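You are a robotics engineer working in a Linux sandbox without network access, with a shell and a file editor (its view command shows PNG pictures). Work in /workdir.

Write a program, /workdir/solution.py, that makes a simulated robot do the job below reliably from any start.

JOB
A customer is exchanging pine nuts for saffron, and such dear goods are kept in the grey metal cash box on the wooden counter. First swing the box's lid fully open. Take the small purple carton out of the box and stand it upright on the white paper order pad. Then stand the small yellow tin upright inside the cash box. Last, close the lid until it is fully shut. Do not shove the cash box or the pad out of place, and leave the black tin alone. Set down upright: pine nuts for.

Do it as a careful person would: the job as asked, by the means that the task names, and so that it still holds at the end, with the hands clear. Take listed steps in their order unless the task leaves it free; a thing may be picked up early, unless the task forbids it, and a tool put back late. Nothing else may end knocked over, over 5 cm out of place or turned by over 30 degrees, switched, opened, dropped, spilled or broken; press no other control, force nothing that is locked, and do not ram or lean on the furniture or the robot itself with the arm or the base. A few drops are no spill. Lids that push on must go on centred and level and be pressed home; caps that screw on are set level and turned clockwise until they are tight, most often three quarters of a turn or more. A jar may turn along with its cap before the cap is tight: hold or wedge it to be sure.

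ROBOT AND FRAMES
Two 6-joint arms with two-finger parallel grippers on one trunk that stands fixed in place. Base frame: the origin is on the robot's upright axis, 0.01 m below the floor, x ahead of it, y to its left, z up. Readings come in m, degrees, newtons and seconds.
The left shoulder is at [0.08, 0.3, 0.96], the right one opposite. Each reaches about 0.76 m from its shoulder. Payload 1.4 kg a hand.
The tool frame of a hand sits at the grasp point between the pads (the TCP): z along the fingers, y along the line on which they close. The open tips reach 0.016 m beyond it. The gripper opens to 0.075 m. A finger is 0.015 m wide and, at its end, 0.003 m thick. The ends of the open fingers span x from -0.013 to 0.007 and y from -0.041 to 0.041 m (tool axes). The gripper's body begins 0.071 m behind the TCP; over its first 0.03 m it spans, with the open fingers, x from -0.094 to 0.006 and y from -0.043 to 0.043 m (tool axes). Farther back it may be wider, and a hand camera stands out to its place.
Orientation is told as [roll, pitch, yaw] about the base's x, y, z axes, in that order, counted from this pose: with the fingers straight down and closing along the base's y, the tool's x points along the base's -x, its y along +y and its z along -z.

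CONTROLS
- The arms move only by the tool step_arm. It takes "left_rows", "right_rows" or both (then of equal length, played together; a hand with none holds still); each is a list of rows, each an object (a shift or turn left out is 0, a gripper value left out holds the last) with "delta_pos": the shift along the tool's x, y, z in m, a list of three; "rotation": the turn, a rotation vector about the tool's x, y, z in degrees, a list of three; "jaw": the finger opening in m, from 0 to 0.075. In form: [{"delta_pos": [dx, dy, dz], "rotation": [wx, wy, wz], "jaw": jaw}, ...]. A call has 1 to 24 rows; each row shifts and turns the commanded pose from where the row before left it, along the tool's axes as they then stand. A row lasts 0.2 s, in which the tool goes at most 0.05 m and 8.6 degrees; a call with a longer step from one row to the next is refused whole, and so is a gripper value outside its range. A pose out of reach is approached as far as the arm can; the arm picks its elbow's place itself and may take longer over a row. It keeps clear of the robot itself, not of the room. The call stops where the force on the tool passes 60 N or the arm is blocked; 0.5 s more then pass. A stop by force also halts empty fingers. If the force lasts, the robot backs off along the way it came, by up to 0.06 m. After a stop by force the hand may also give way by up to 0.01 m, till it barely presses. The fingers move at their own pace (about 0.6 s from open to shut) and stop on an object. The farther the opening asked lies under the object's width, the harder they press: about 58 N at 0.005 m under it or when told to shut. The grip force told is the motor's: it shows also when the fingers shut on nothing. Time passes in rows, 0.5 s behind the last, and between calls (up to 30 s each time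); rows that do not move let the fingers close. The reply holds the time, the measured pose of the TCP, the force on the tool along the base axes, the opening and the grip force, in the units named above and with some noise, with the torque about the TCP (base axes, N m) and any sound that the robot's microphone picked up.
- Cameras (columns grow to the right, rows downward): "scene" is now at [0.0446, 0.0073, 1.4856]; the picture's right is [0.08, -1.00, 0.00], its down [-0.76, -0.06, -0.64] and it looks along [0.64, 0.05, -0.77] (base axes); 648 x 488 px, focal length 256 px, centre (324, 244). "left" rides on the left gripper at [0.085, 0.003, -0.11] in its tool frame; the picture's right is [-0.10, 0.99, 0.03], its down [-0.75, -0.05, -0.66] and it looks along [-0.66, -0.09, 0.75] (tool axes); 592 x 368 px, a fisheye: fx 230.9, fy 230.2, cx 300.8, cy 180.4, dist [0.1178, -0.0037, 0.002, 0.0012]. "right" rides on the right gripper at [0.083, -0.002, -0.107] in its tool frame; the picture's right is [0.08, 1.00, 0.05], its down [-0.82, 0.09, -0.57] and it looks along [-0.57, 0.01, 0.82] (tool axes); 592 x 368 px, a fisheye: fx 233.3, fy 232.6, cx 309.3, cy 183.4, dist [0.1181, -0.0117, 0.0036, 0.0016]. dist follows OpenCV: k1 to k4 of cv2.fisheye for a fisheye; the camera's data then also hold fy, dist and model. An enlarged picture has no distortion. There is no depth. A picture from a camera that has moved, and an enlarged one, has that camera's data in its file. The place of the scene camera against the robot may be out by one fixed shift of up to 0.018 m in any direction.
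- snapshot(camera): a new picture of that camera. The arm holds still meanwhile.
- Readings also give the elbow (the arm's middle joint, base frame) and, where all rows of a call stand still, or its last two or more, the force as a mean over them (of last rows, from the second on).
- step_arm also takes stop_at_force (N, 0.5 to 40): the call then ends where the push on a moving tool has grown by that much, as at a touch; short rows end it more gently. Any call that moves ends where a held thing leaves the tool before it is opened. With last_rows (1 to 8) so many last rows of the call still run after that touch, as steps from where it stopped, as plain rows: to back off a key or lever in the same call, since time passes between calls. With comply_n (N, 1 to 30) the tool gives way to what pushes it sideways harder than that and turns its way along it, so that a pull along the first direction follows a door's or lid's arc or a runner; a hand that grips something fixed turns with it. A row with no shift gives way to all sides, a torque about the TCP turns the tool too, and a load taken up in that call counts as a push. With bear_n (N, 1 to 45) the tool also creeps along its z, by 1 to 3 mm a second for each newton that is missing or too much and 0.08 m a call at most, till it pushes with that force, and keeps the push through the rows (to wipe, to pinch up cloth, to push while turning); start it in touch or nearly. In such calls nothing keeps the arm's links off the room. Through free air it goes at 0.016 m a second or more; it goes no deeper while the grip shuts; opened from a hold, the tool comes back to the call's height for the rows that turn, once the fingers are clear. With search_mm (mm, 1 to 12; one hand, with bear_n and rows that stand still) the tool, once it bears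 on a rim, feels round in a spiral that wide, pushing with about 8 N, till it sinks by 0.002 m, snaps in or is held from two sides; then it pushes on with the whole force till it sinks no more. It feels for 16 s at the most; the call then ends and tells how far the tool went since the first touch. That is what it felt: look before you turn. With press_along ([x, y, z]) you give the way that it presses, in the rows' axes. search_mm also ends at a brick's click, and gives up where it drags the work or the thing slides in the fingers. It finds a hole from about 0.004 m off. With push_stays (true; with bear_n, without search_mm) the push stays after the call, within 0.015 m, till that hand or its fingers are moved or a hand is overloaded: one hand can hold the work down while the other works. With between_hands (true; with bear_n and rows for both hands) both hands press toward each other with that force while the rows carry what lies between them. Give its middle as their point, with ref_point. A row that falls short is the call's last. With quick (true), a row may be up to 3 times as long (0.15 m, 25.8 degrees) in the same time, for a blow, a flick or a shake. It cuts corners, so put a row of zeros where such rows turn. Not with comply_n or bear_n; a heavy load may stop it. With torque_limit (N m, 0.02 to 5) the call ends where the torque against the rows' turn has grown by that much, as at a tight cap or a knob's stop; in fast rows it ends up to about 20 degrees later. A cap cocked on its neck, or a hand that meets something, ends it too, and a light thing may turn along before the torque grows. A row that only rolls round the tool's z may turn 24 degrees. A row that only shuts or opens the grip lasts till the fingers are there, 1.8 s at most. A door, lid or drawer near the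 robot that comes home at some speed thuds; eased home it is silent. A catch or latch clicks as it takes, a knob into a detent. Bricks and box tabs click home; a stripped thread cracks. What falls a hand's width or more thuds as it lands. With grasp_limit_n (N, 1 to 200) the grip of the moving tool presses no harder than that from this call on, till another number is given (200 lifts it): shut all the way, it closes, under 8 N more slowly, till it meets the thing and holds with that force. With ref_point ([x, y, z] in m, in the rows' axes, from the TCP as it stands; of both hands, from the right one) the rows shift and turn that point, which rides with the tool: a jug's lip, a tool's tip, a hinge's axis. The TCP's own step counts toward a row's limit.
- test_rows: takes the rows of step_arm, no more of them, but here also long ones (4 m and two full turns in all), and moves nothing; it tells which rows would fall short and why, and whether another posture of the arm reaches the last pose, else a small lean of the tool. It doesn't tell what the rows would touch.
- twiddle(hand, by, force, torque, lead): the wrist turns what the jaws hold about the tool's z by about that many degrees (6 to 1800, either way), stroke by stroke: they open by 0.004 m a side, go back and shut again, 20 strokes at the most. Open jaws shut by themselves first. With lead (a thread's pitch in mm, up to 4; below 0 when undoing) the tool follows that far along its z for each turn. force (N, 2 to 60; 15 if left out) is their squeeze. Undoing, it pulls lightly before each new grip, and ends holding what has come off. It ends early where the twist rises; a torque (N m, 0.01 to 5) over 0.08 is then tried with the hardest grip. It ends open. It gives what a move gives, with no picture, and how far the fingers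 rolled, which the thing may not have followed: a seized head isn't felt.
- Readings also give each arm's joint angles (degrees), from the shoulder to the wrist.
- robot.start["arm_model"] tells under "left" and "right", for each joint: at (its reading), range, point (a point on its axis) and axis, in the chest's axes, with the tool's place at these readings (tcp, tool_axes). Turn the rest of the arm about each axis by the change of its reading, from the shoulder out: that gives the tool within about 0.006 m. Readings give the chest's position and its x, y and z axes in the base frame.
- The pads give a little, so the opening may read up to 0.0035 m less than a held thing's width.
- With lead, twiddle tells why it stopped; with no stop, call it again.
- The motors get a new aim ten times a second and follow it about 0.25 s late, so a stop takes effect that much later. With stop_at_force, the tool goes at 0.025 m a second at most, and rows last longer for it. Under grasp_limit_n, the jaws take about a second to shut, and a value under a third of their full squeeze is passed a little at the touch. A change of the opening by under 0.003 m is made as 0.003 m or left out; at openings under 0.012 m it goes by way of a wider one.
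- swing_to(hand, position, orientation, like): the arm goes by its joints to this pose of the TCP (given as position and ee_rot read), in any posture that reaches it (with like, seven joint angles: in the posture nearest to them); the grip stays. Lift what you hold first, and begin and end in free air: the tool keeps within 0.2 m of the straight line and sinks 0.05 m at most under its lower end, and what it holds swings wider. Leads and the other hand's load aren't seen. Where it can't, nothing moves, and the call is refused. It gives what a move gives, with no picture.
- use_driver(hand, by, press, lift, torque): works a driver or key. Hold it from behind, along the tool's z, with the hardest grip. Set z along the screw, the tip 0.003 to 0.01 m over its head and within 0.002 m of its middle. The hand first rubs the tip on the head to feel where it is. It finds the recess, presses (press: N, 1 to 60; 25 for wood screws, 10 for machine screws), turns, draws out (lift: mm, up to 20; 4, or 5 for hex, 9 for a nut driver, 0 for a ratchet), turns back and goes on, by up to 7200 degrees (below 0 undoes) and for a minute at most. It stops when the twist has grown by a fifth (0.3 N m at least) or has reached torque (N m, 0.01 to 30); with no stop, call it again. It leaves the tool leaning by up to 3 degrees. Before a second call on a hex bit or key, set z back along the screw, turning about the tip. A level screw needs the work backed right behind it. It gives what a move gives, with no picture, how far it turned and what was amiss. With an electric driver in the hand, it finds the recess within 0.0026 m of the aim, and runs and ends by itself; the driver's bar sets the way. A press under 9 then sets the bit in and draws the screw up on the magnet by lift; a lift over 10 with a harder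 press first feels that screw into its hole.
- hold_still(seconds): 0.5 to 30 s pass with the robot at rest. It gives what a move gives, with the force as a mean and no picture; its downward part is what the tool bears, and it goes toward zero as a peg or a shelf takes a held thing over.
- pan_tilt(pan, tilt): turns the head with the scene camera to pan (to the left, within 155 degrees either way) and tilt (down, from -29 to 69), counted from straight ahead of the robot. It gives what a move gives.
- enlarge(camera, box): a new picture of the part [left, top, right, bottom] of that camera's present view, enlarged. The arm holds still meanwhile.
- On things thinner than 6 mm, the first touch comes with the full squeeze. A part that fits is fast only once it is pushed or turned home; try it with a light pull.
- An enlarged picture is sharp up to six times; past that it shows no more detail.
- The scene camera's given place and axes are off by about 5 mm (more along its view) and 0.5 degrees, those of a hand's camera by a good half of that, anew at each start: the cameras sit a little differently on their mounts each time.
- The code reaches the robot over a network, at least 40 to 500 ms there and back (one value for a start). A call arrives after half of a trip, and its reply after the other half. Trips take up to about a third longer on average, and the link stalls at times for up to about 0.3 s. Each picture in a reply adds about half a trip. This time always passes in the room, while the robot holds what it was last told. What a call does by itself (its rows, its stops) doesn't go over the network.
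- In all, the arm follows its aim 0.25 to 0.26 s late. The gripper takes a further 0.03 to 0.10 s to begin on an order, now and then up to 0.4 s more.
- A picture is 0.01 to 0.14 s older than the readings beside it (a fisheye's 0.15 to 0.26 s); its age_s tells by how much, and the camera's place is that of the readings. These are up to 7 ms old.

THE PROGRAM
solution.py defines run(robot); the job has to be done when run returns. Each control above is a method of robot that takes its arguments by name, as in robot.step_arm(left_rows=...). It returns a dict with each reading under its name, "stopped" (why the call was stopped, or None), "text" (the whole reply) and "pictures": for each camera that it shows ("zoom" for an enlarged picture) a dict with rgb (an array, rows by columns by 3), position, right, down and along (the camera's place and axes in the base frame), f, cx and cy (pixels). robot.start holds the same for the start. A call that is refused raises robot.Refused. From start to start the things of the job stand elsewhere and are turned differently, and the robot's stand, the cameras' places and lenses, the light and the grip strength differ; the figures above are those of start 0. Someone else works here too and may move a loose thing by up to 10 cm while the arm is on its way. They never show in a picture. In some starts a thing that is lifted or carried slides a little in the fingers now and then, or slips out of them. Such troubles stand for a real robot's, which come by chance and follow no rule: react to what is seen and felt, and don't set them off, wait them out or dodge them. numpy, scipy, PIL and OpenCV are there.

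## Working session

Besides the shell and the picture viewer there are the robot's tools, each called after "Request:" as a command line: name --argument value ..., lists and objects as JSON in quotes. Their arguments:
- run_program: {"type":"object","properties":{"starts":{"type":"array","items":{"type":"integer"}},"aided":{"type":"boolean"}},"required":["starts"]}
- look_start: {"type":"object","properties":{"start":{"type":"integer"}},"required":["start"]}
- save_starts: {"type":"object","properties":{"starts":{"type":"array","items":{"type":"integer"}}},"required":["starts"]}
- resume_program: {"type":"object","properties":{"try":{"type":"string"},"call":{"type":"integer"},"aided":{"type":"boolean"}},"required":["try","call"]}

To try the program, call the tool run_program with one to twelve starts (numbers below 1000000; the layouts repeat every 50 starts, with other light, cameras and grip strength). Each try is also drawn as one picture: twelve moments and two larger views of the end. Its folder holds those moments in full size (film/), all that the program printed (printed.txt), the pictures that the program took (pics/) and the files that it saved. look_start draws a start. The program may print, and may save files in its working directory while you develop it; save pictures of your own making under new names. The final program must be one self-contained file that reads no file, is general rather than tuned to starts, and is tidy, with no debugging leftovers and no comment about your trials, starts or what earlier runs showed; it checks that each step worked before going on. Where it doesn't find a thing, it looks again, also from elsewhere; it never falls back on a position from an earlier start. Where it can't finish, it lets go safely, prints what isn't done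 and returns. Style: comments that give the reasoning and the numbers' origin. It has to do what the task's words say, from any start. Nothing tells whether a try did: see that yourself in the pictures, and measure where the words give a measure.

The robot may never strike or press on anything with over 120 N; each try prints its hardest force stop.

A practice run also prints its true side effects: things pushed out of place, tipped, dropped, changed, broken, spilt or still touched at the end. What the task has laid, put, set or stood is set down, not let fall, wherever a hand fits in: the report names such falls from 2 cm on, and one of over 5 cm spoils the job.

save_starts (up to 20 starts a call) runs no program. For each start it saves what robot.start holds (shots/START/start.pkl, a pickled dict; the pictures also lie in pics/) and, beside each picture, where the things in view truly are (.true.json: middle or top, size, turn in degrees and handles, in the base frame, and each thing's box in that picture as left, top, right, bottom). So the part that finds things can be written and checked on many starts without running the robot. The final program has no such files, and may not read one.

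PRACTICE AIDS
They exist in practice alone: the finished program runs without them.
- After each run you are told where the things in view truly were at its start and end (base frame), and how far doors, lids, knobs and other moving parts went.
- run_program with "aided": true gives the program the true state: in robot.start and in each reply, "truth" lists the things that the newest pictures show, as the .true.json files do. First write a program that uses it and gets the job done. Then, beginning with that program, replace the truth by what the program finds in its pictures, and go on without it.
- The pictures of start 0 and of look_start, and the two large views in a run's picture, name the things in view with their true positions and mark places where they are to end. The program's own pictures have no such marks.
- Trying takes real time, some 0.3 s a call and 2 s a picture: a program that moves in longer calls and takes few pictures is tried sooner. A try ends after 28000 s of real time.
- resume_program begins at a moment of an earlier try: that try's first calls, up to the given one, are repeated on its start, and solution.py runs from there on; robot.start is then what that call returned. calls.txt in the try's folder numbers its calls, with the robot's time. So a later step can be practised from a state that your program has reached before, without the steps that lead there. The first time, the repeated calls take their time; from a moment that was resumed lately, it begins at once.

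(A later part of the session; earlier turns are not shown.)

```bash
cd /workdir && cat src/f_carry.py src/g_job.py
```

```text
# ---------------------------------------------------------------- carrying things

LIFT = 0.085                # a well held thing clears the tins and the box's wall (0.06) though the arm sags
CARRY = 0.125               # and this high, so does one that has slid down to the fingertips
TILTS = (-45, -40, 10, 18, 25, 32, 40, 45, 50, 55, 60)  # those that lie 90 degrees apart can stand a thing up
AWKWARD, HOPELESS = 40, 150     # costs of a trip from which a detour is sought, and from which it is given up

# A stance is the TCP's x, y and z with the hand's heading and tilt.
Grip = namedtuple("Grip", "cost arm thing stance width opening bite")


def pose_of(stance):
    return stance[:3], hand_axes(*stance[3:])


def shifted(stance, by):
    return stance + [*by, 0, 0]


def grip_stance(thing, heading, tilt, past, below):
    """A lying thing is taken nearer to its top end, and the fingertips stay off the counter."""
    spot = thing.foot + 0.008 * thing.axes[:, 2] + past * np.sign(tilt) * level(heading)
    return np.array([*spot[:2], thing.foot[2] + max(thing.height - below, TIP + 0.008), heading, tilt])


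def within_reach(arm, stance):
    return np.array([*arm.reachable(*pose_of(stance)), *stance[3:]])


class Room:
    """What stands on the counter, as a cloud of points, and how a hand can get in between."""

    def __init__(self, view, box, solids, harmless, missed=()):
        """solids and harmless are lists of the points of known things; missed lists grips that did not take."""
        self.missed = missed
        pitch, heights = 0.012, COUNTER + np.arange(0, 0.25, 0.03)
        xs, ys = np.arange(0.22, 0.85, pitch), np.arange(-0.55, box.foot[1] + 0.08, pitch)
        points = grid(xs, ys, heights).reshape(len(xs), len(ys), -1, 3)
        filled = view.sample(cv2.blur(view.wood * ramp(view.light, -1.1, -0.7), (5, 5)), points) < 0.45
        # The floor may have the colour of wood too, but the counter is the largest patch of it.
        patches = label(~filled[..., 0])[0]
        counter = patches == np.bincount(patches[patches > 0]).argmax()
        free = distance_transform_edt(np.pad(counter, 1), pitch)[1:-1, 1:-1] > 0.045
        behind_edge = np.logical_or.accumulate(counter)
        # The counter's front edge looks like 2 cm more of its top.
        inland = distance_transform_edt(behind_edge, pitch) - 0.02
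        self.inland = RegularGridInterpolator((xs, ys), inland, bounds_error=False, fill_value=1.0)
        # A free spot is within the arms' reach and has room for half the carton's diagonal and an error of aim.
        free &= (inland > 0.045) & (xs[:, None] < 0.62) & (ys > -0.32)
        self.free_spots = [spot for spot in points[::3, ::3, 0][free[::3, ::3]]
                           if np.linalg.norm(np.vstack(solids) - spot, axis=1).min() > 0.045]
        # Unknown things stand where neither wood nor a known thing shows. They are as high
        # as a tin at least, and may reach up for as long as no wood shows behind them.
        filled &= behind_edge[..., None]
        for known in solids + harmless:
            screen = Screen(view.eye, known.mean(0))
            filled[filled] = beyond_outline(screen.hull(known), screen.flat(points[filled])) > 0.008
        columns = np.logical_and.accumulate(filled, axis=2)
        columns[..., :3] = columns[..., :1]
        self.points = np.vstack([points[columns], *solids])

    def strain(self, arm, stance, opening):
        """The cost of going down to a stance.

        It counts joints near their limits, lack of spare reach, things near the hand, earlier
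        misses and awkward angles. The weights only rank them: an easy stance costs
        under 10, and each mm by which the hand would graze something costs 3.
        """
        bearing, own = arm.bearing_of(stance[:3]), shifted(stance, arm.offset)
        position, axes = pose_of(own)
        slack = arm.slack([(position + 0.005 * UP, axes)])
        if slack < 2 or stance[2] + axes[2] @ CAMERA < COUNTER + 0.025:
            return np.inf
        high = within_reach(arm, shifted(own, LIFT * UP))
        slack = min(slack, arm.slack([pose_of(high)]))
        if slack < 2:
            return np.inf
        spare = arm.slack([pose_of(shifted(own, 0.025 * UP + 0.02 * level(bearing)))])
        near = self.points[np.linalg.norm(self.points - stance[:3], axis=1) < 0.3] + arm.offset
        gap = min(hand_gap(near, *pose_of(each), opening) for each in (own, high))
        misses = sum(grip.arm is arm and (abs(grip.stance - stance) < [0.04, 0.04, 0.04, 20, 12]).all()
                     for grip in self.missed)
        return (8 * ramp(slack, 8, 0) + 22 * ramp(spare, 5, -40) + 10 * ramp(gap, 0.025, 0) + 8 * misses ** 2
                + 3000 * max(0.004 - gap, 0) + 0.2 * abs(stance[4] - 25) + 0.04 * abs(stance[3] - bearing))

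    def grips(self, arms, things, wanted=None):
        """The cheapest grips on any of the things, the first being preferred.

        They are sorted by what cannot change while a thing is carried: the arm,
        the gripped width, the bite and the way in which the thing's top points in the hand.
        """
        best = {}
        for arm, thing, tilt in product(arms, things, TILTS):
            bearing = arm.bearing_of(thing.foot)
            # A tin that slips may roll a hand's length, so spots near the counter's edge cost more.
            spot_cost = (20 * ramp(self.inland(thing.foot[:2])[0], 0.12, 0.05)
                         + 200 * min(np.linalg.norm(thing.foot - things[0].foot), 0.06))
            for (heading, width), bite in product(thing.holds(), thing.bites()[:1 + (tilt >= 40)]):
                key = arm, width, bite, *np.round(thing.axes[:, 2] @ hand_axes(heading, tilt), 2)
                if wanted is not None and key not in wanted:
                    continue
                stance = grip_stance(thing, bearing + wrap(heading - bearing), tilt, *bite)
                # Wide jaws forgive more error of aim, narrow ones fit in beside a wall.
                for opening in {min(width + play, OPEN) for play in (0.012, 0.026)}:
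                    cost = (spot_cost + self.strain(arm, stance, opening) + 400 * (width + 0.026 - opening)
                            + 8 * thing.bites().index(bite))
                    if cost < (best[key].cost if key in best else HOPELESS):
                        best[key] = Grip(cost, arm, thing, stance, width, opening, bite)
        return best

    def plan(self, arms, thing, goals, stops):
        """The cost of the trip and the grips with which to take the thing and to set it down.

        It goes upright to one of the goals, or else to a stop from which the
        other hand, or the same in a better posture, can take it on.
        """
        def placed(spots, lie=UPRIGHT):
            return [type(thing)(spot, heading, thing.scale, lie) for spot in spots for heading in thing.headings(lie)]

        def trip(starts, ends):
            return min(((starts[key].cost + ends[key].cost, starts[key], ends[key]) for key in starts if key in ends),
                       key=lambda option: option[0], default=(np.inf, None, None))

        # A thing that has fallen over is first stood up, wherever that is easy.
        here = self.grips(arms, [thing])
        there = self.grips(arms, placed(goals if thing.lie == UPRIGHT else [*goals, *stops]))
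        best = trip(here, there)
        # Each further leg costs 20, for the risk of another slip.
        for stop in placed(stops, ON_FACE if thing.lie == ON_HEAD else thing.lie) if best[0] > AWKWARD else ():
            cost, take, put = trip(here, self.grips(arms, [stop], here))
            if cost + 20 < best[0]:
                cost += 20 + trip(self.grips(arms, [stop], there), there)[0]
                best = min(best, (cost, take, put), key=lambda option: option[0])
        return best

    def go(self, arm, end, **options):
        """Move through the air to a stance, drawing the hand in on the way as far as keeps it clear."""
        heading, fingers = heading_of(np.cross(arm.aim_axes[:, 1], UP)), arm.aim_axes[:, 2]
        start = np.array([*arm.aim, heading, heading_of((-fingers[2], fingers @ level(heading)))])

        def path(pulls):
            corners = [start, *(shifted(stance, -pull * level(arm.bearing_of(stance[:3])))
                                for stance, pull in zip((start, end), pulls)), end]
            return [within_reach(arm, stance) for first, second in zip(corners, corners[1:])
                    for stance in np.linspace(first, second, 1 + int(np.ceil(
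                        max(abs(second - first) / [0.02, 0.02, 0.02, 7, 7]))))[1:]]

        def risk(stances):
            poses = [pose_of(stance) for stance in stances]
            gaps = np.array([hand_gap(self.points + arm.offset, *pose, OPEN) for pose in poses])
            return (np.maximum(1 - gaps / 0.04, 0) ** 2).sum() + 0.01 * len(poses) + max(-arm.slack(poses), 0)

        stances = min(map(path, product((0, 0.05, 0.1, 0.16), repeat=2)), key=risk)
        say("go", len(stances), risk(stances))
        arm.follow([pose_of(stance) for stance in stances], **options)


class Errand:
    """Takes one thing with one hand and stands it elsewhere."""

    def __init__(self, room, take, put):
        self.room, self.take, self.put, self.arm, self.thing = room, take, put, take.arm, take.thing
        self.taken = False

    def do(self, fussy):
        """True if the thing was set down as planned, and so did not slip out on the way."""
        self.taken = self.pick_up()
        done = self.taken and self.holding() and self.deliver(fussy)
        self.room.go(self.arm, self.arm.home, jaw=OPEN)
        return done

    def sight(self, expected, reach):
        """Where the hand's camera sees the thing, or None."""
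        view = self.arm.look()
        # The cameras sit differently on their brackets; some need more distance to see so far down.
        for _ in range(3):
            if not view.shows(expected.middle):
                self.arm.shift(-0.025 * level(self.take.stance[3]), step=0.01)
                view = self.arm.look()
        image = expected.colour(view)
        score, seen = expected.best_shift(view, image, Screen(view.eye, expected.middle).axes, reach)
        for _ in range(2):
            seen, share = seen.fitted(view, image, HAND_FREEDOM)
        note("hand", view, seen, share)
        say("sight", (seen.foot - expected.foot) * 1000, seen.heading - expected.heading, float(seen.lie[0]), score, share, self.arm.squint * 1000)
        if score < 0.2 or share < 0.15:
            return None
        # If the thing seems to lean, it is the hand that does, by up to 6 degrees that it does not read.
        plumb = from_rotvec(np.degrees(np.cross(seen.axes @ expected.axes[2], UP)))
        middle = self.arm.position + plumb @ (seen.middle - self.arm.position)
        heading = expected.heading + heading_of(plumb @ seen.axes @ expected.axes[0])
        return type(seen)(expected.foot + middle - expected.middle, heading, expected.scale, expected.lie)

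    def over(self, thing, height):
        """The stance so high above the planned grip, on the thing as it is seen now."""
        heading, tilt = self.take.stance[3:] + [thing.heading - self.thing.heading, 0]
        return shifted(grip_stance(thing, heading, tilt, *self.take.bite), height * UP)

    def rise(self, top=LIFT + 0.01):
        """Go straight up from where the hand is, as far as the reach lets it."""
        arm, axes = self.arm, self.arm.aim_axes
        low = np.array([*arm.aim[:2], arm.position[2]])
        arm.follow([(arm.reachable(low + height * UP, axes), axes) for height in np.linspace(0.01, top, 7)], step=0.01)

    def pick_up(self):
        """False if the jaws did not get hold of it."""
        arm, take = self.arm, self.take
        seen = self.thing.moved(arm.offset)
        self.room.go(arm, shifted(self.over(seen, LIFT), -0.04 * level(take.stance[3])), jaw=take.opening)
        seen = self.sight(seen, 0.045)
        if seen is None:
            return False
        # Head and hand disagree by up to 28 mm. More means that the thing has been moved, unless it repeats.
        offset = seen.foot - self.thing.foot
        surprise = min(np.linalg.norm((offset - known)[:2]) for known in (arm.offset, arm.doubted_offset))
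        arm.doubted_offset = offset
        say("offset", offset * 1000)
        if surprise > 0.028:
            return False
        arm.offset = offset
        if arm.slack([pose_of(shifted(grip.stance, offset)) for grip in (take, self.put)]) < 0:
            return False
        across = level(take.stance[3] + 90)
        # The jaws open only some mm wider than the carton is long; if a tip lands on it, try to either side.
        for aside in (0, 0, 0.003, -0.003):
            arm.move(*pose_of(within_reach(arm, self.over(seen, 0.052))), step=0.01)
            seen = self.sight(seen, 0.02)
            if seen is None:
                return False
            target, axes = pose_of(shifted(self.over(seen, 0), aside * across))
            arm.move(arm.aim, axes)
            arm.settle(target, 0.001, across[None])
            if arm.lower(target, steer=0.6):
                break
        else:
            self.rise()
            return False
        arm.offset = seen.foot - self.thing.foot
        say("down", (arm.position - target) * 1000)
        arm.set_jaws(0, grasp_limit_n=seen.squeeze)
        say("gripped", arm.width, take.width)
        # The pads give 3.5 mm, and the head misjudges sizes by some percent.
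        if abs(arm.width - take.width) > 0.009:
            arm.set_jaws(take.opening)
            self.rise()
            return False
        self.rise(CARRY)
        return True

    def holding(self):
        """Jaws that have lost their thing close further."""
        say("holding", self.arm.width)
        return self.arm.width > self.take.width - 0.012

    def hang(self, grip):
        """How far the carried thing has slid down in the jaws, and how far its top overhangs its foot.

        A lean matters only toward a carton's broad face, onto which it falls from 30 degrees on.
        """
        arm, heading = self.arm, grip.stance[3]
        view = arm.look()
        due = grip.thing.moved(arm.position - grip.stance[:3])
        image, guesses = due.colour(view), {0: due}
        if due.lie == UPRIGHT and grip.width > 1.5 * min(due.extent):
            guesses = {lean: type(due)(due.foot, heading, due.scale, (0, lean, 0)) for lean in range(-40, 41, 10)}
        fits = {lean: guess.best_shift(view, image, np.array([level(heading), UP]), 0.045)[1]
                .fitted(view, image, HAND_FREEDOM) for lean, guess in guesses.items()}
        lean = max(fits, key=lambda lean: fits[lean][1] - 0.002 * abs(lean))
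        seen, share = fits[lean]
        note("hang", view, seen, share)
        say("hang", lean, (seen.foot - due.foot) @ turn(UP, heading) * 1000, np.array([fit[1] for fit in fits.values()]) * 100)
        if share < 0.4:
            return 0.0, np.zeros(3)
        return (due.foot - seen.foot)[2], due.height * np.sin(np.radians(lean)) * (abs(lean) > 10) * level(heading)

    def set_down(self, grip, sway):
        """Lower the thing until it stands, take the push off and let go. False if it has slipped out."""
        arm = self.arm
        stance = shifted(grip.stance, arm.offset + sway / 2)
        arm.follow([pose_of(within_reach(arm, shifted(stance, height * UP))) for height in (0.1, 0.08, 0.065)],
                   step=0.01)
        if self.holding() and arm.lower(stance[:3] + 0.015 * UP, steer=0.6):
            arm.lower(stance[:3] - 0.03 * UP)
        say("standing", (arm.position - stance[:3]) * 1000)
        if sway.any():
            # Tip it upright about the edge on which it has landed. Under less than some N that would skid.
            upright = arm.position - sway - sway @ sway / (2 * grip.thing.height) * UP
            arm.follow([arm.pushing(arm.reachable(point, arm.axes), arm.axes, -6 * UP)
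                        for point in (arm.position, upright)], step=0.004)
            say("pressed", (arm.position - stance[:3]) * 1000)
            arm.move(arm.position - 0.01 * UP, arm.axes, step=0.006)
            say("righted", (arm.position - stance[:3]) * 1000)
        held = self.holding()
        arm.shift(0.005 * UP)
        arm.set_jaws(grip.opening)
        say("released")
        self.rise()
        say("risen")
        return held

    def deliver(self, fussy):
        """True if the thing was set down at its new place."""
        if fussy:
            # After a slide of 2 cm only the fingertips hold it: put it back, to take it anew.
            slid, sway = self.hang(self.take)
            if slid > 0.02:
                self.set_down(self.take, sway)
                return False
        self.room.go(self.arm, shifted(self.put.stance, self.arm.offset + CARRY * UP))
        return self.holding() and self.set_down(self.put, self.hang(self.put)[1])
# ---------------------------------------------------------------- the job

TRIES = 3                   # at the lid; each of them nudges the box by some mm
LEGS = 12                   # for one thing: standing it up takes three at most, and it may slip or be moved again


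class Job:
    def __init__(self, robot):
        self.head, self.left, self.right = Head(robot), Arm(robot, "left"), Arm(robot, "right")
        self.arms = self.left, self.right
        self.lid = self.pad = self.lock_offset = None
        self.lid_is_up = False

    def find(self, kind):
        """Look for a thing with the head, then with the head turned, then with each hand."""
        for direction in ((), (12, 56), (-28, 44)):
            self.head.look(*direction)
            if thing := self.head.find(kind):
                return thing
        for arm in self.arms:
            arm.travel(arm.base + [0.3, -0.05 * arm.outward, 0.2], hand_axes(-35 * arm.outward, 35))
            thing = search(arm.look(), kind)
            arm.park()
            if thing:
                return thing
        raise Failure(f"the {kind.name} is nowhere to be seen")

    def track_box(self):
        """Follow the box by its lock, which shows whether the lid is up or down."""
        self.head.look()
        box = self.lid.seen
        if lock := self.head.lock_of(box):
            self.lid.follow_box(box.moved(lock.foot - self.lock_offset - box.foot))
        say("pushed", (self.lid.seen.foot - box.foot) * 1000)

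    def bring(self, kind, goals, arrived):
        """Carry a thing, in several legs if need be, until it has been set down and the head sees it stand there."""
        box, set_down, missed = self.lid.seen, True, []
        for _ in range(LEGS):
            thing = self.find(kind)
            if self.pad.is_gone(self.head.view):
                self.pad = self.find(Pad)
            if set_down and thing.lie == UPRIGHT and arrived(thing):
                return
            other = self.head.find(Tin if kind is Carton else Carton)
            solids = [box.cloud(Box.STOP * self.lid_is_up), *([other.points()] if other else [])]
            room = Room(self.head.view, box, solids, [self.pad.points(), thing.points()], missed)
            # Both hands reach the near right quarter of the box's floor, which is 4 mm thick.
            floor = box.at(grid((-0.01, -0.03), (-0.04, -0.065), [0.004]))
            stops = [*room.free_spots, *(floor if self.lid_is_up else [])]
            cost, take, put = room.plan(self.arms, thing, goals(room, thing), stops)
            say("plan", cost, take and (take.arm.side, float(take.width)), take and take.stance * [100, 100, 100, 1, 1], put and put.stance * [100, 100, 100, 1, 1])
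            if take is None or take.cost + put.cost > HOPELESS:
                raise Failure(f"no hand can bring the {kind.name} to its place")
            errand = Errand(room, take, put)
            # A thing is not put back twice in a row for a poor hold.
            set_down = errand.do(fussy=set_down)
            missed = [] if errand.taken else [*missed, take]
        raise Failure(f"the {kind.name} does not get to its place")

    def open_lid(self):
        self.right.park()
        self.left.park()
        self.pad = self.find(Pad)
        place = self.find(Box).foot
        for attempt in range(TRIES):
            box = self.find(Box)
            if np.linalg.norm(box.foot - place) > 0.035:
                raise Failure("another try would shove the cash box out of place")
            self.lid = swinger = Swinger(self.left, self.head, box)
            self.lock_offset = (self.head.lock_of(box) or box.lock()).foot - box.foot
            lifter = Lifter(self.right, self.head, box)
            catch = Catch(swinger, lifter)
            catch.spread(0.03 + 0.007 * attempt)
            # The tin is set aside only if it stands where the right hand has to work.
            self.bring(Tin, lambda room, tin: lifter.clear_spots(room.free_spots, tin), lifter.is_clear_of)
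            if catch.open(place):
                swinger.swing_up(Catch.AJAR)
            else:
                self.left.withdraw()
            self.track_box()
            self.lid_is_up = self.head.sees_lid_up(swinger.seen)
            if self.lid_is_up:
                # The touches have told each arm how far the head's distances are off.
                for hand in (swinger, lifter):
                    hand.arm.offset = (hand.box.foot - hand.seen.foot) @ hand.ahead * hand.ahead
                return
        raise Failure("the lid does not come up")

    def take_carton_out(self, margin=0.018):
        """It has arrived when its middle is so far inside the pad's edges; 0.018 is half its thickness."""
        def spots(*_):
            """The pad's middle, or a little short of it at the end of the reach."""
            nearer = -level(self.right.bearing_of(self.pad.foot))
            return [self.pad.foot + self.pad.height * UP + by * nearer for by in (0, 0.01, 0.02)]

        def on_pad(carton):
            """The head takes it to stand on the counter, so on the pad it is a little nearer than it seems."""
            ray = self.head.view.eye - self.pad.foot
            return self.pad.covers(carton.foot + ray * self.pad.height / ray[2], margin)

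        self.bring(Carton, spots, on_pad)

    def check_carton(self):
        """Put the carton right again if anything has upset it meanwhile."""
        self.take_carton_out(margin=0.01)

    def put_tin_in(self):
        """Near the box's middle, where the lid's top clears it and the jaws clear the walls."""
        box = self.lid.seen
        self.bring(Tin, lambda *_: box.at(grid((-0.005, -0.025), (0, -0.03, -0.06), [0.004])),
                   lambda tin: box.covers(tin.foot, 0.015))
        self.check_carton()

    def close_lid(self):
        self.track_box()
        self.lid.close()
        self.lid_is_up = False
        self.check_carton()

    def stand_clear(self):
        """Ease off, set down what a hand still carries, let go and park."""
        move_together({arm: arm.attainable(arm.position, arm.axes) for arm in self.arms})
        for arm in self.arms:
            # Carton and tin are wider than any part of the lid that is pinched.
            if arm.squeeze > 3 and arm.width > 0.025:
                arm.lower(COUNTER * UP)
            arm.set_jaws(min(arm.width + 0.02, OPEN))
        for arm in self.arms:
            arm.withdraw()


def run(robot):
    job = Job(robot)
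    steps = [("open the lid", job.open_lid), ("stand the carton on the pad", job.take_carton_out),
             ("stand the tin in the box", job.put_tin_in), ("shut the lid", job.close_lid)]
    for number, (_, step) in enumerate(steps):
        try:
            step()
        except Exception as trouble:    # a Failure, a refused call or a picture that makes no sense
            with suppress(robot.Refused):
                job.stand_clear()
            print(f"Not done: {', '.join(name for name, _ in steps[number:])} ({trouble}).")
            return
    print("Done.")
```

```bash
cd /workdir && cat src/b_see.py src/d_head.py
```

```text
# ---------------------------------------------------------------- pictures

WOOD = (0.24, 0.30)         # the counter's red and yellow, on the scale that View explains


def densest(samples, start, width):
    """The densest spot of a cloud of samples near start (mean shift)."""
    spot = np.array(start, float)
    for factor in (3, 2, 2, 1, 1, 1, 1):
        weight = np.exp(-0.5 * (((samples - spot) / (factor * width)) ** 2).sum(1)) + 1e-30
        spot = weight @ samples / weight.sum()
    return spot


class View:
    """A picture with its camera and with colours that the light does not change.

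    red = ln(R/G) and yellow = ln(G/B) are counted from the picture's commonest
    tint, which is the grey of wall, box and robot. On that scale the tin's label
    lies near (0.16, 0.6) and the carton near (0.43, -0.4). The colour tests ramp
    from 0 to 1 about halfway between a thing and what surrounds it.
    """

    def __init__(self, picture, whole=None):
        self.picture = picture
        self.eye = np.array(picture["position"], float)
        self.axes = np.column_stack([picture[name] for name in ("right", "down", "along")])
        # The offset of 6 grey levels keeps the grain of dark parts from looking coloured.
        log = np.log(cv2.GaussianBlur(picture["rgb"].astype(np.float32), (0, 0), 0.7) + 6)
        tint = log[..., :2] - log[..., 1:]
        self.grey = whole.grey if whole else densest(tint[::3, ::3][log[::3, ::3, 1] > 3], (0, 0), 0.04)
        self.red, self.yellow = np.moveaxis(tint - self.grey, 2, 0)
        self.wood = ramp(np.minimum(self.red / WOOD[0], self.yellow / WOOD[1]), 0.15, 0.75)
        wooden = self.wood >= 0.8 * self.wood.max()
        self.wood_tint = whole.wood_tint if whole else densest(tint[wooden][::9] - self.grey, WOOD, 0.04)
        # Brightness counts from the wood's own, which takes the exposure out.
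        self.light = log.mean(2) - np.percentile(log.mean(2)[wooden], 60)

    def pixels(self, points):
        camera = self.picture
        x, y, z = np.moveaxis((points - self.eye) @ self.axes, -1, 0)
        if camera.get("model") == "fisheye":
            radius = np.hypot(x, y) + 1e-12
            angle = np.arctan2(radius, z)
            scale = angle * np.polyval([*camera["dist"][::-1], 1], angle ** 2) / radius
        else:
            scale = 1 / np.maximum(z, 1e-3)
        return camera["cx"] + camera["f"] * x * scale, camera["cy"] + camera.get("fy", camera["f"]) * y * scale

    def shows(self, point):
        return not np.isnan(self.sample(self.light, point[None], np.nan)).any()

    def sample(self, image, points, outside=0.0):
        columns, rows = self.pixels(points)
        return map_coordinates(image, [rows, columns], order=1, cval=outside)


class Screen:
    """The plane through a point that faces an eye; outlines are compared on it, in metres."""

    def __init__(self, eye, point):
        self.eye, self.point = eye, point
        self.distance = np.linalg.norm(point - eye)
        self.normal = unit(point - eye)
        across = unit(np.cross(self.normal, UP))
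        self.axes = np.array([across, np.cross(across, self.normal)])

    def flat(self, points):
        rays = points - self.eye
        return rays @ self.axes.T * (self.distance / (rays @ self.normal))[..., None]

    def solid(self, flat):
        return self.point + flat @ self.axes

    def hull(self, points):
        flat = self.flat(points)
        return flat[cv2.convexHull(flat.astype(np.float32), returnPoints=False)[:, 0]]


def along_outline(polygon, count):
    """Evenly spaced points on a counter-clockwise polygon, and the outward normals there."""
    sides = np.roll(polygon, -1, 0) - polygon
    lengths = np.linalg.norm(sides, axis=1) + 1e-12
    ends = np.cumsum(lengths)
    at = (np.arange(count) + 0.5) / count * ends[-1]
    side = np.searchsorted(ends, at)
    forward = sides[side] / lengths[side, None]
    points = polygon[side] + forward * (at - ends[side] + lengths[side])[:, None]
    return points, forward[:, ::-1] * [1, -1]


def beyond_outline(polygon, points):
    """Signed distance of points from a counter-clockwise polygon (outside is positive)."""
    sides = np.roll(polygon, -1, 0) - polygon
    offsets = points[:, None] - polygon
    share = np.clip((offsets * sides).sum(2) / ((sides ** 2).sum(1) + 1e-18), 0, 1)
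    gaps = np.linalg.norm(offsets - share[..., None] * sides, axis=2)
    outward = np.sign(offsets[..., 0] * sides[:, 1] - offsets[..., 1] * sides[:, 0])
    return (gaps * outward)[np.arange(len(points)), gaps.argmin(1)]


def rounded_rectangle(half_x, half_y, radius, height):
    angles = np.radians([corner + step for corner in (0, 90, 180, 270) for step in (1, 30, 60, 89)])
    cos, sin = np.cos(angles), np.sin(angles)
    return np.column_stack([np.sign(cos) * (half_x - radius) + radius * cos,
                            np.sign(sin) * (half_y - radius) + radius * sin,
                            np.full(len(angles), height)])


# ---------------------------------------------------------------- things

# How a thing may lie, as a turn from upright.
UPRIGHT, ON_FACE, ON_SIDE, ON_HEAD = (0, 0, 0), (0, 90, 0), (-90, 0, 0), (0, 180, 0)
# How far a rough match may be off (see Thing.fitted). The head cannot tell heights, so it finds
# the size; a hand takes that over, and finds the height and its own lean.
HEAD_FREEDOM, HAND_FREEDOM = (0.02, 0.02, 0, 10, 0.04, 0), (0.02, 0.02, 0.02, 8, 0.01, 5)


class Thing:
    """A thing on the counter: the middle of its foot, its heading, its size against the usual one and how it lies.

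    A kind of thing gives its shape and its colour. The usual sizes only start
    the fit; place, heading and size all come from the pictures.
    """

    least_score = 0.4       # a perfect match scores 1; print and partial cover take from that
    apartness = 1           # how much its own colour just outside the outline speaks against a match

    def __init__(self, foot, heading=0.0, scale=1.0, lie=UPRIGHT):
        self.foot, self.heading, self.scale, self.lie = np.array(foot, float), heading, scale, lie
        self.axes = turn(UP, heading) @ from_rotvec(lie)
        self.extent = scale * abs(from_rotvec(lie)) @ self.size
        self.height = self.extent[2]
        self.middle = self.foot + UP * self.height / 2

    @staticmethod
    def headings(lie=UPRIGHT):
        """The headings that look different from each other."""
        return range(-90, 90 if lie in (UPRIGHT, ON_HEAD) else 270, 15)

    def moved(self, shift):
        return type(self)(self.foot + shift, self.heading, self.scale, self.lie)

    def at(self, local):
        """A point of the upright, usual-size shape in the base frame."""
        return self.middle + self.scale * (local - UP * self.size[2] / 2) @ self.axes.T

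    def covers(self, points, margin=0.0):
        """Whether the points lie over the thing's footprint, by at least the margin."""
        local = (points - self.foot) @ turn(UP, self.heading)
        return bool((abs(local[..., :2]) < self.extent[:2] / 2 - margin).all())

    def points(self):
        return self.at(grid(np.linspace(-0.5, 0.5, 3), np.linspace(-0.5, 0.5, 5), (0, 0.5, 1)) * self.size)

    def outline(self, screen):
        return screen.hull(self.points())

    def doubt(self, view):
        """What speaks against a match, beyond its colour."""
        return 0.0

    def best_shift(self, view, image, directions, reach):
        """Slide the outline along two directions to where it is fullest of the thing's colour."""
        screen = Screen(view.eye, self.middle)
        rim, normals = along_outline(self.outline(screen), 36)
        step = min(self.size[:2]) / 12
        centre = rim.mean(0)
        inside, outside = np.vstack([rim - step * normals, (rim[::2] + centre) / 2]), rim + 1.5 * step * normals
        # The upper part counts more, since the box's wall may hide the lower one.
        weights = 1 + (inside[:, 1] - centre[1]) / np.ptp(rim[:, 1])
        steps = np.arange(-(reach // step), reach // step + 1) * step
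        shifts = np.stack(np.meshgrid(steps, steps), -1).reshape(-1, 2) @ directions
        scores = (view.sample(image, screen.solid(inside) + shifts[:, None]) @ weights / weights.sum()
                  - self.apartness * view.sample(image, screen.solid(outside) + shifts[:, None]).mean(1))
        return scores.max(), self.moved(shifts[scores.argmax()])

    def edges(self, view, image, reach):
        """Points in space on the rays where the thing's colour ends, near its outline."""
        screen = Screen(view.eye, self.middle)
        rim, normals = along_outline(self.outline(screen), 120)
        offsets = np.linspace(-1.5, 1.5, 61) * reach
        lines = rim[:, None] + offsets[:, None] * normals[:, None]
        profiles = view.sample(image, screen.solid(lines), outside=np.nan)
        seen = ~np.isnan(profiles).any(1)
        profiles = gaussian_filter1d(np.nan_to_num(profiles), 0.7, axis=0, mode="wrap")
        fall = -gaussian_filter1d(profiles, 2.5, axis=1, order=1, mode="nearest")
        best = (fall * np.exp(-0.5 * (offsets / (1.5 * reach)) ** 2)).argmax(1)
        before = np.arange(len(offsets)) < best[:, None]
        drop = (profiles * before).max(1) - np.where(before, 1, profiles).min(1)
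        return screen.solid(lines[np.arange(len(rim)), best][seen & (drop > 0.45)])

    def fitted(self, view, image, freedom):
        """Fit the outline to the colour's edges.

        freedom is how far x, y, z, heading, scale and lean (about its own x) may plausibly be off.
        Returns the fitted thing and the share of its outline that was seen.
        """
        start, freedom = np.array([*self.foot, self.heading, self.scale, self.lie[0]]), np.array(freedom)
        screen = Screen(view.eye, self.middle)
        # An edge is good to half a pixel, the shape itself to 0.6 mm.
        noise = max(0.0006, 0.5 * screen.distance / view.picture["f"])

        def varied(change):
            values = start + change * freedom
            return type(self)(values[:3], *values[3:5], (values[5], *self.lie[1:]))

        def misfit(change):
            gaps = beyond_outline(varied(change).outline(screen), edges) / noise
            # Stray edges count little (Cauchy), and neighbouring points err together (0.3).
            return np.r_[0.3 * np.sign(gaps) * np.sqrt(np.log1p((gaps / slack) ** 2)) * slack, change]

        change = np.zeros(6)
        for part in (1, 0.7, 0.4, 0.3):
            reach = max(part * min(self.size[:2]) / 6, 2.5 * noise)
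            slack = max(1, reach / noise / 4)
            edges = screen.flat(varied(change).edges(view, image, reach))
            if len(edges) < 15:
                return self, 0.0
            change = least_squares(misfit, change, diff_step=1e-3, max_nfev=15).x
        gaps = beyond_outline(varied(change).outline(screen), edges)
        return varied(change), (abs(gaps) < 3 * noise).sum() / 120

    def as_it_lies(self, view):
        return self.fitted(view, self.colour(view), HEAD_FREEDOM)


class Box(Thing):
    """The shut cash box. Its own x runs from the lock to the hinge, its y to the left."""

    name = "cash box"
    size = (0.168, 0.250, 0.087)
    HINGE = np.array([0.0855, 0, 0.055])    # just behind the top of the rear wall
    STOP = 105              # the lid's angle when it is fully open

    @staticmethod
    def headings(lie=UPRIGHT):
        return range(-45, 46, 5)

    def lock(self):
        """It stands 4 mm proud of the front wall, with its lower edge 2 cm up."""
        return Lock(self.at((-0.088, 0, 0.020)), self.heading, self.scale)

    def cloud(self, angle):
        """Points on the walls and on the lid when that is so far open."""
        walls = along_outline(rounded_rectangle(0.082, 0.123, 0.002, 0)[:, :2], 100)[0]
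        lid = grid(np.linspace(-0.09, 0.08, 15), np.linspace(-0.127, 0.127, 21), (self.HINGE[2], self.size[2]))
        return self.at([*((x, y, z) for x, y in walls for z in (0, 0.03, self.HINGE[2])),
                        *(self.HINGE + (lid - self.HINGE) @ turn([0, 1, 0], angle).T)])

    def points(self):
        """Its corners are rounded and its top is bevelled; the lowest 12 mm lie in shadow."""
        x, y, z = self.size
        return self.at(np.vstack([rounded_rectangle(x / 2, y / 2, 0.008, 0.012),
                                  rounded_rectangle(x / 2, y / 2, 0.008, z - 0.010),
                                  rounded_rectangle(x / 2 - 0.010, y / 2 - 0.010, 0.008, z)]))

    @staticmethod
    def colour(view):
        """Grey, and lighter than the robot or the black tin."""
        return (1 - view.wood) * ramp(view.light, -0.55, -0.25)


class Pad(Thing):
    name = "order pad"
    size = (0.090, 0.127, 0.008)

    @staticmethod
    def colour(view):
        """White paper, or the red strip that binds it."""
        return np.maximum(ramp(view.light, 0.15, 0.65) * (1 - view.wood), ramp(view.red - view.yellow, 0.2, 0.5))

    def is_gone(self, view):
        """Whether wood shows where the pad should be."""
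        spots = self.at(grid(np.linspace(-0.4, 0.4, 7), np.linspace(-0.4, 0.4, 9), [1]) * self.size)
        return view.sample(view.wood, spots).mean() > 0.15

    def doubt(self, view):
        """Unlike other white or red patches, the pad has wood all round it."""
        ring = along_outline(rounded_rectangle(0.06, 0.08, 0.01, 0)[:, :2], 40)[0]
        return 0.5 * (1 - view.sample(view.wood, self.at(np.pad(ring, ((0, 0), (0, 1))))).mean())


class Goods(Thing):
    """A thing that is carried, and so may slip and fall over. A band of print round its sides tells its top."""

    least_score = 0.25      # much of them is print

    def bites(self):
        """Where the TCP may go: how far past the thing's middle, and how far below its top.

        With the first a short aim still grips it and it hangs plumb; others are for the end of the reach.
        """
        return [(0.004, 0.022)]

    def holds(self):
        """The headings from which a hand can take it, each with the width between the jaws."""
        return [(self.heading + 90 * quarter, round(self.extent[1 - quarter % 2], 4)) for quarter in range(4)]

    def legibility(self, view, ink):
        """1 if the print shows where it should, -1 if at the other end, 0 if at neither or at both."""
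        half_x, half_y, middle = np.divide(self.size, 2)
        ring, normals = along_outline(rounded_rectangle(half_x, half_y, self.corner, 0)[:, :2], 100)
        ring = ring[normals @ (unit(view.eye - self.middle) @ self.axes)[:2] > 0.2]
        band = np.array([(x, y, share * self.size[2] - middle) for x, y in ring
                         for share in np.linspace(*self.band, 8)]).reshape(-1, 3)
        right, wrong = (view.sample(ink, self.at(band * [1, 1, end] + middle * UP)).sum() for end in (1, -1))
        return (right - wrong) / (right + wrong + 0.05 * len(band) + 1)

    def as_it_lies(self, view):
        """Fit it in each way that it may lie. It is upright unless outline and print clearly speak against that."""
        image, ink = self.colour(view), self.ink(view)

        def fit(lie):
            matches = [type(self)(self.foot, heading, 1, lie).best_shift(view, image, np.eye(3)[:2], 0.04)
                       for heading in self.headings(lie)]
            thing = max(matches, key=lambda match: match[0] + 0.2 * match[1].legibility(view, ink))[1]
            thing, share = thing.fitted(view, image, HEAD_FREEDOM)
            say_lie(lie, thing, share, thing.legibility(view, ink))
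            return share + 0.5 * thing.legibility(view, ink) + 0.2 * (lie == UPRIGHT), thing, share

        return max(map(fit, self.lies), key=lambda result: result[0])[1:]


class Carton(Goods):
    name = "purple carton"
    size, corner = (0.035, 0.066, 0.060), 0.001
    lies = UPRIGHT, ON_FACE, ON_SIDE, ON_HEAD
    band = 0.15, 0.4        # shares of its height
    squeeze = 10            # ample for its weight, and little enough for thin card

    def bites(self):
        """Its sides are flat, so its near upper corner will do."""
        return [*super().bites(), (-0.012, 0.014)]

    @staticmethod
    def colour(view):
        """Purple: more red and more blue than green."""
        return ramp(np.minimum(view.red, -view.yellow), 0.05, 0.25) * ramp(view.red, 0.95, 0.75)

    @staticmethod
    def ink(view):
        """The orange picture on its lower half."""
        return ramp(view.red, 0.45, 0.65) * ramp(view.yellow, -0.15, 0.15)


class Tin(Goods):
    name = "yellow tin"
    size, corner = (0.046, 0.046, 0.0595), 0.023
    lies = UPRIGHT, ON_FACE, ON_HEAD
    band = 0.76, 0.88
    squeeze = 25            # sheet metal bears it, and the pads touch it only along a line

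    @staticmethod
    def headings(lie=UPRIGHT):
        return Thing.headings(lie) if lie == ON_FACE else (0,)

    def bites(self):
        """Lying, it can be taken near its end."""
        return [*super().bites(), *([(-0.016, 0.022)] if self.lie == ON_FACE else [])]

    def holds(self):
        if self.lie == ON_FACE:
            return super().holds()
        return [(heading, round(self.extent[0], 4)) for heading in range(-105, 106, 15)]

    @staticmethod
    def colour(view):
        """Yellower for its redness than the wood, whose own hue changes with the light."""
        hue = np.clip(view.wood_tint[1] / max(view.wood_tint[0], 0.1), 1.15, 1.8)
        return ramp(view.yellow - hue * np.maximum(view.red, 0.08), 0.06, 0.18)

    @staticmethod
    def ink(view):
        """The brown name under its top."""
        return ramp(view.red, 0.25, 0.45) * ramp(view.yellow, 0.35, 0.55)

    def outline(self, screen):
        """The near side of the label; the metal top and rims have no colour of their own."""
        towards = (screen.eye - self.middle) @ self.axes / self.scale
        spread = np.degrees(np.arccos(min(self.corner / np.hypot(*towards[:2]), 0.9)))
        arc = np.array([self.corner * level(heading_of(towards) + angle) for angle in np.linspace(-spread, spread, 15)])
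        return screen.flat(self.at(np.vstack([arc + 0.07 * self.size[2] * UP, arc[::-1] + 0.93 * self.size[2] * UP])))


class Lock(Thing):
    """The shiny disc in the middle of the box's front wall, just under the lid's lip. It mirrors the wood."""

    size = (0.020, 0.020, 0.020)
    least_score = 0.3
    apartness = 2           # or a corner of the counter would pass for it

    @staticmethod
    def colour(view):
        """Warm, but not plain red."""
        return ramp(view.red + view.yellow, 0.12, 0.4) * ramp(view.red - view.yellow, 0.6, 0.35)

    def points(self):
        radius = self.size[2] / 2
        return self.at(rounded_rectangle(radius, radius, radius, 0)[:, ::-1] + [0, 0, radius])


def search(view, kind):
    """The best match for a kind of thing on the part of the counter that the arms reach, or None."""
    image = kind.colour(view)
    spots = grid(np.arange(0.33, 0.8, 0.12), np.arange(-0.5, 0.35, 0.12), [COUNTER])
    matches = [kind(spot, heading).best_shift(view, image, np.eye(3)[:2], 0.06)
               for spot in spots for heading in kind.headings()]
    score, thing = max(matches, key=lambda match: match[0] - match[1].doubt(view))
    return thing if score > kind.least_score else None


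# ---------------------------------------------------------------- the head camera

class Head:
    """The scene camera. It has no depth, so it places things as if the counter were COUNTER high."""

    def __init__(self, robot):
        self.robot = robot
        self.view = None

    def look(self, pan=-8, tilt=50):
        """Unless told otherwise, at the middle of the part of the counter that the arms reach."""
        self.robot.pan_tilt(pan=pan, tilt=tilt)
        self.view = View(self.robot.snapshot(camera="scene")["pictures"]["scene"])

    def close_up(self, point, width):
        """An enlarged picture that is so many metres wide at the point."""
        view = self.view
        rows, columns = view.light.shape
        half = np.array([1, rows / columns]) * view.picture["f"] * width / 2 / np.linalg.norm(point - view.eye)
        middle = np.clip(view.pixels(point), half, [columns, rows] - half)
        box = [int(edge) for edge in (*(middle - half), *(middle + half))]
        return View(self.robot.enlarge(camera="scene", box=box)["pictures"]["zoom"], view)

    def find(self, kind):
        """The thing in the present view, or None unless a quarter of its outline shows."""
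        thing = search(self.view, kind)
        if thing is None:
            return None
        near = self.close_up(thing.middle, max(kind.size) + 0.25)
        thing, share = thing.as_it_lies(near)
        note(kind.name, near, thing, share)
        return thing if share > 0.25 else None

    def rear_edge(self, box):
        """The change of colour across the shut box's rear edge, in steps of 0.2 mm, where no arm hides it."""
        strip = box.at(grid(np.arange(0.05, 0.13, 0.0002), np.linspace(-0.11, -0.04, 40), [Box.size[2]]))
        view = self.close_up(strip.mean(0), 0.3)
        return gaussian_filter1d(view.sample(Box.colour(view), strip).reshape(-1, 40).mean(1), 4, order=1)

    def sees_lid_up(self, box):
        """The lid rests only shut or at its stop, and there it hides the wood behind the box."""
        self.look()
        strip = box.at(grid(np.linspace(0.11, 0.14, 6), np.linspace(-0.1, -0.03, 12), [Box.size[2]]))
        say("wood behind", self.view.sample(self.view.wood, strip).mean())
        return self.view.sample(self.view.wood, strip).mean() < 0.4

    def lock_of(self, box):
        """The box's lock where it is now, or None."""
        view = self.close_up(box.lock().middle, 0.3)
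        score, lock = box.lock().best_shift(view, Lock.colour(view), np.eye(3)[:2], 0.04)
        note("head lock", view, lock, score)
        return lock if score > Lock.least_score else None
```

```bash
cd /workdir && ls && ls runs 2>/dev/null | tail -15; cat dev/g.sh; d=$(ls -d */110_start206 2>/dev/null); echo $d; cat $d/printed.txt | cut -c1-200 | head -170
```

```text
dev
old
pics
runs
shots
solution.py
src
start0
105_start1021
106_start1021
107_start1021
108_start1021
109_start1021
110_start202
110_start203
110_start204
110_start206
110_start207
110_start210
110_start211
110_start214
110_start218
110_start219
# logs of a run (default: the last), only the lines that match a pattern
cd /workdir; n=$1; [ "$n" = "-" ] && n=$(ls runs | tail -1 | cut -c1-3)
for r in runs/$n*; do echo "== $r"; grep -v '^ ' $r/log.txt | grep -E "$2" | sed 's/lid 105.0 box/B/; s/  */ /g; s/\[ /[/g; s/ \]/]/g' | sed "${4:-s/ carton \[.*//; s/ tin \[.*//}" | cut -c1-${3:-190}; done
runs/110_start206
Not done: open the lid, stand the carton on the pad, stand the tin in the box, shut the lid (the lid does not come up).
```

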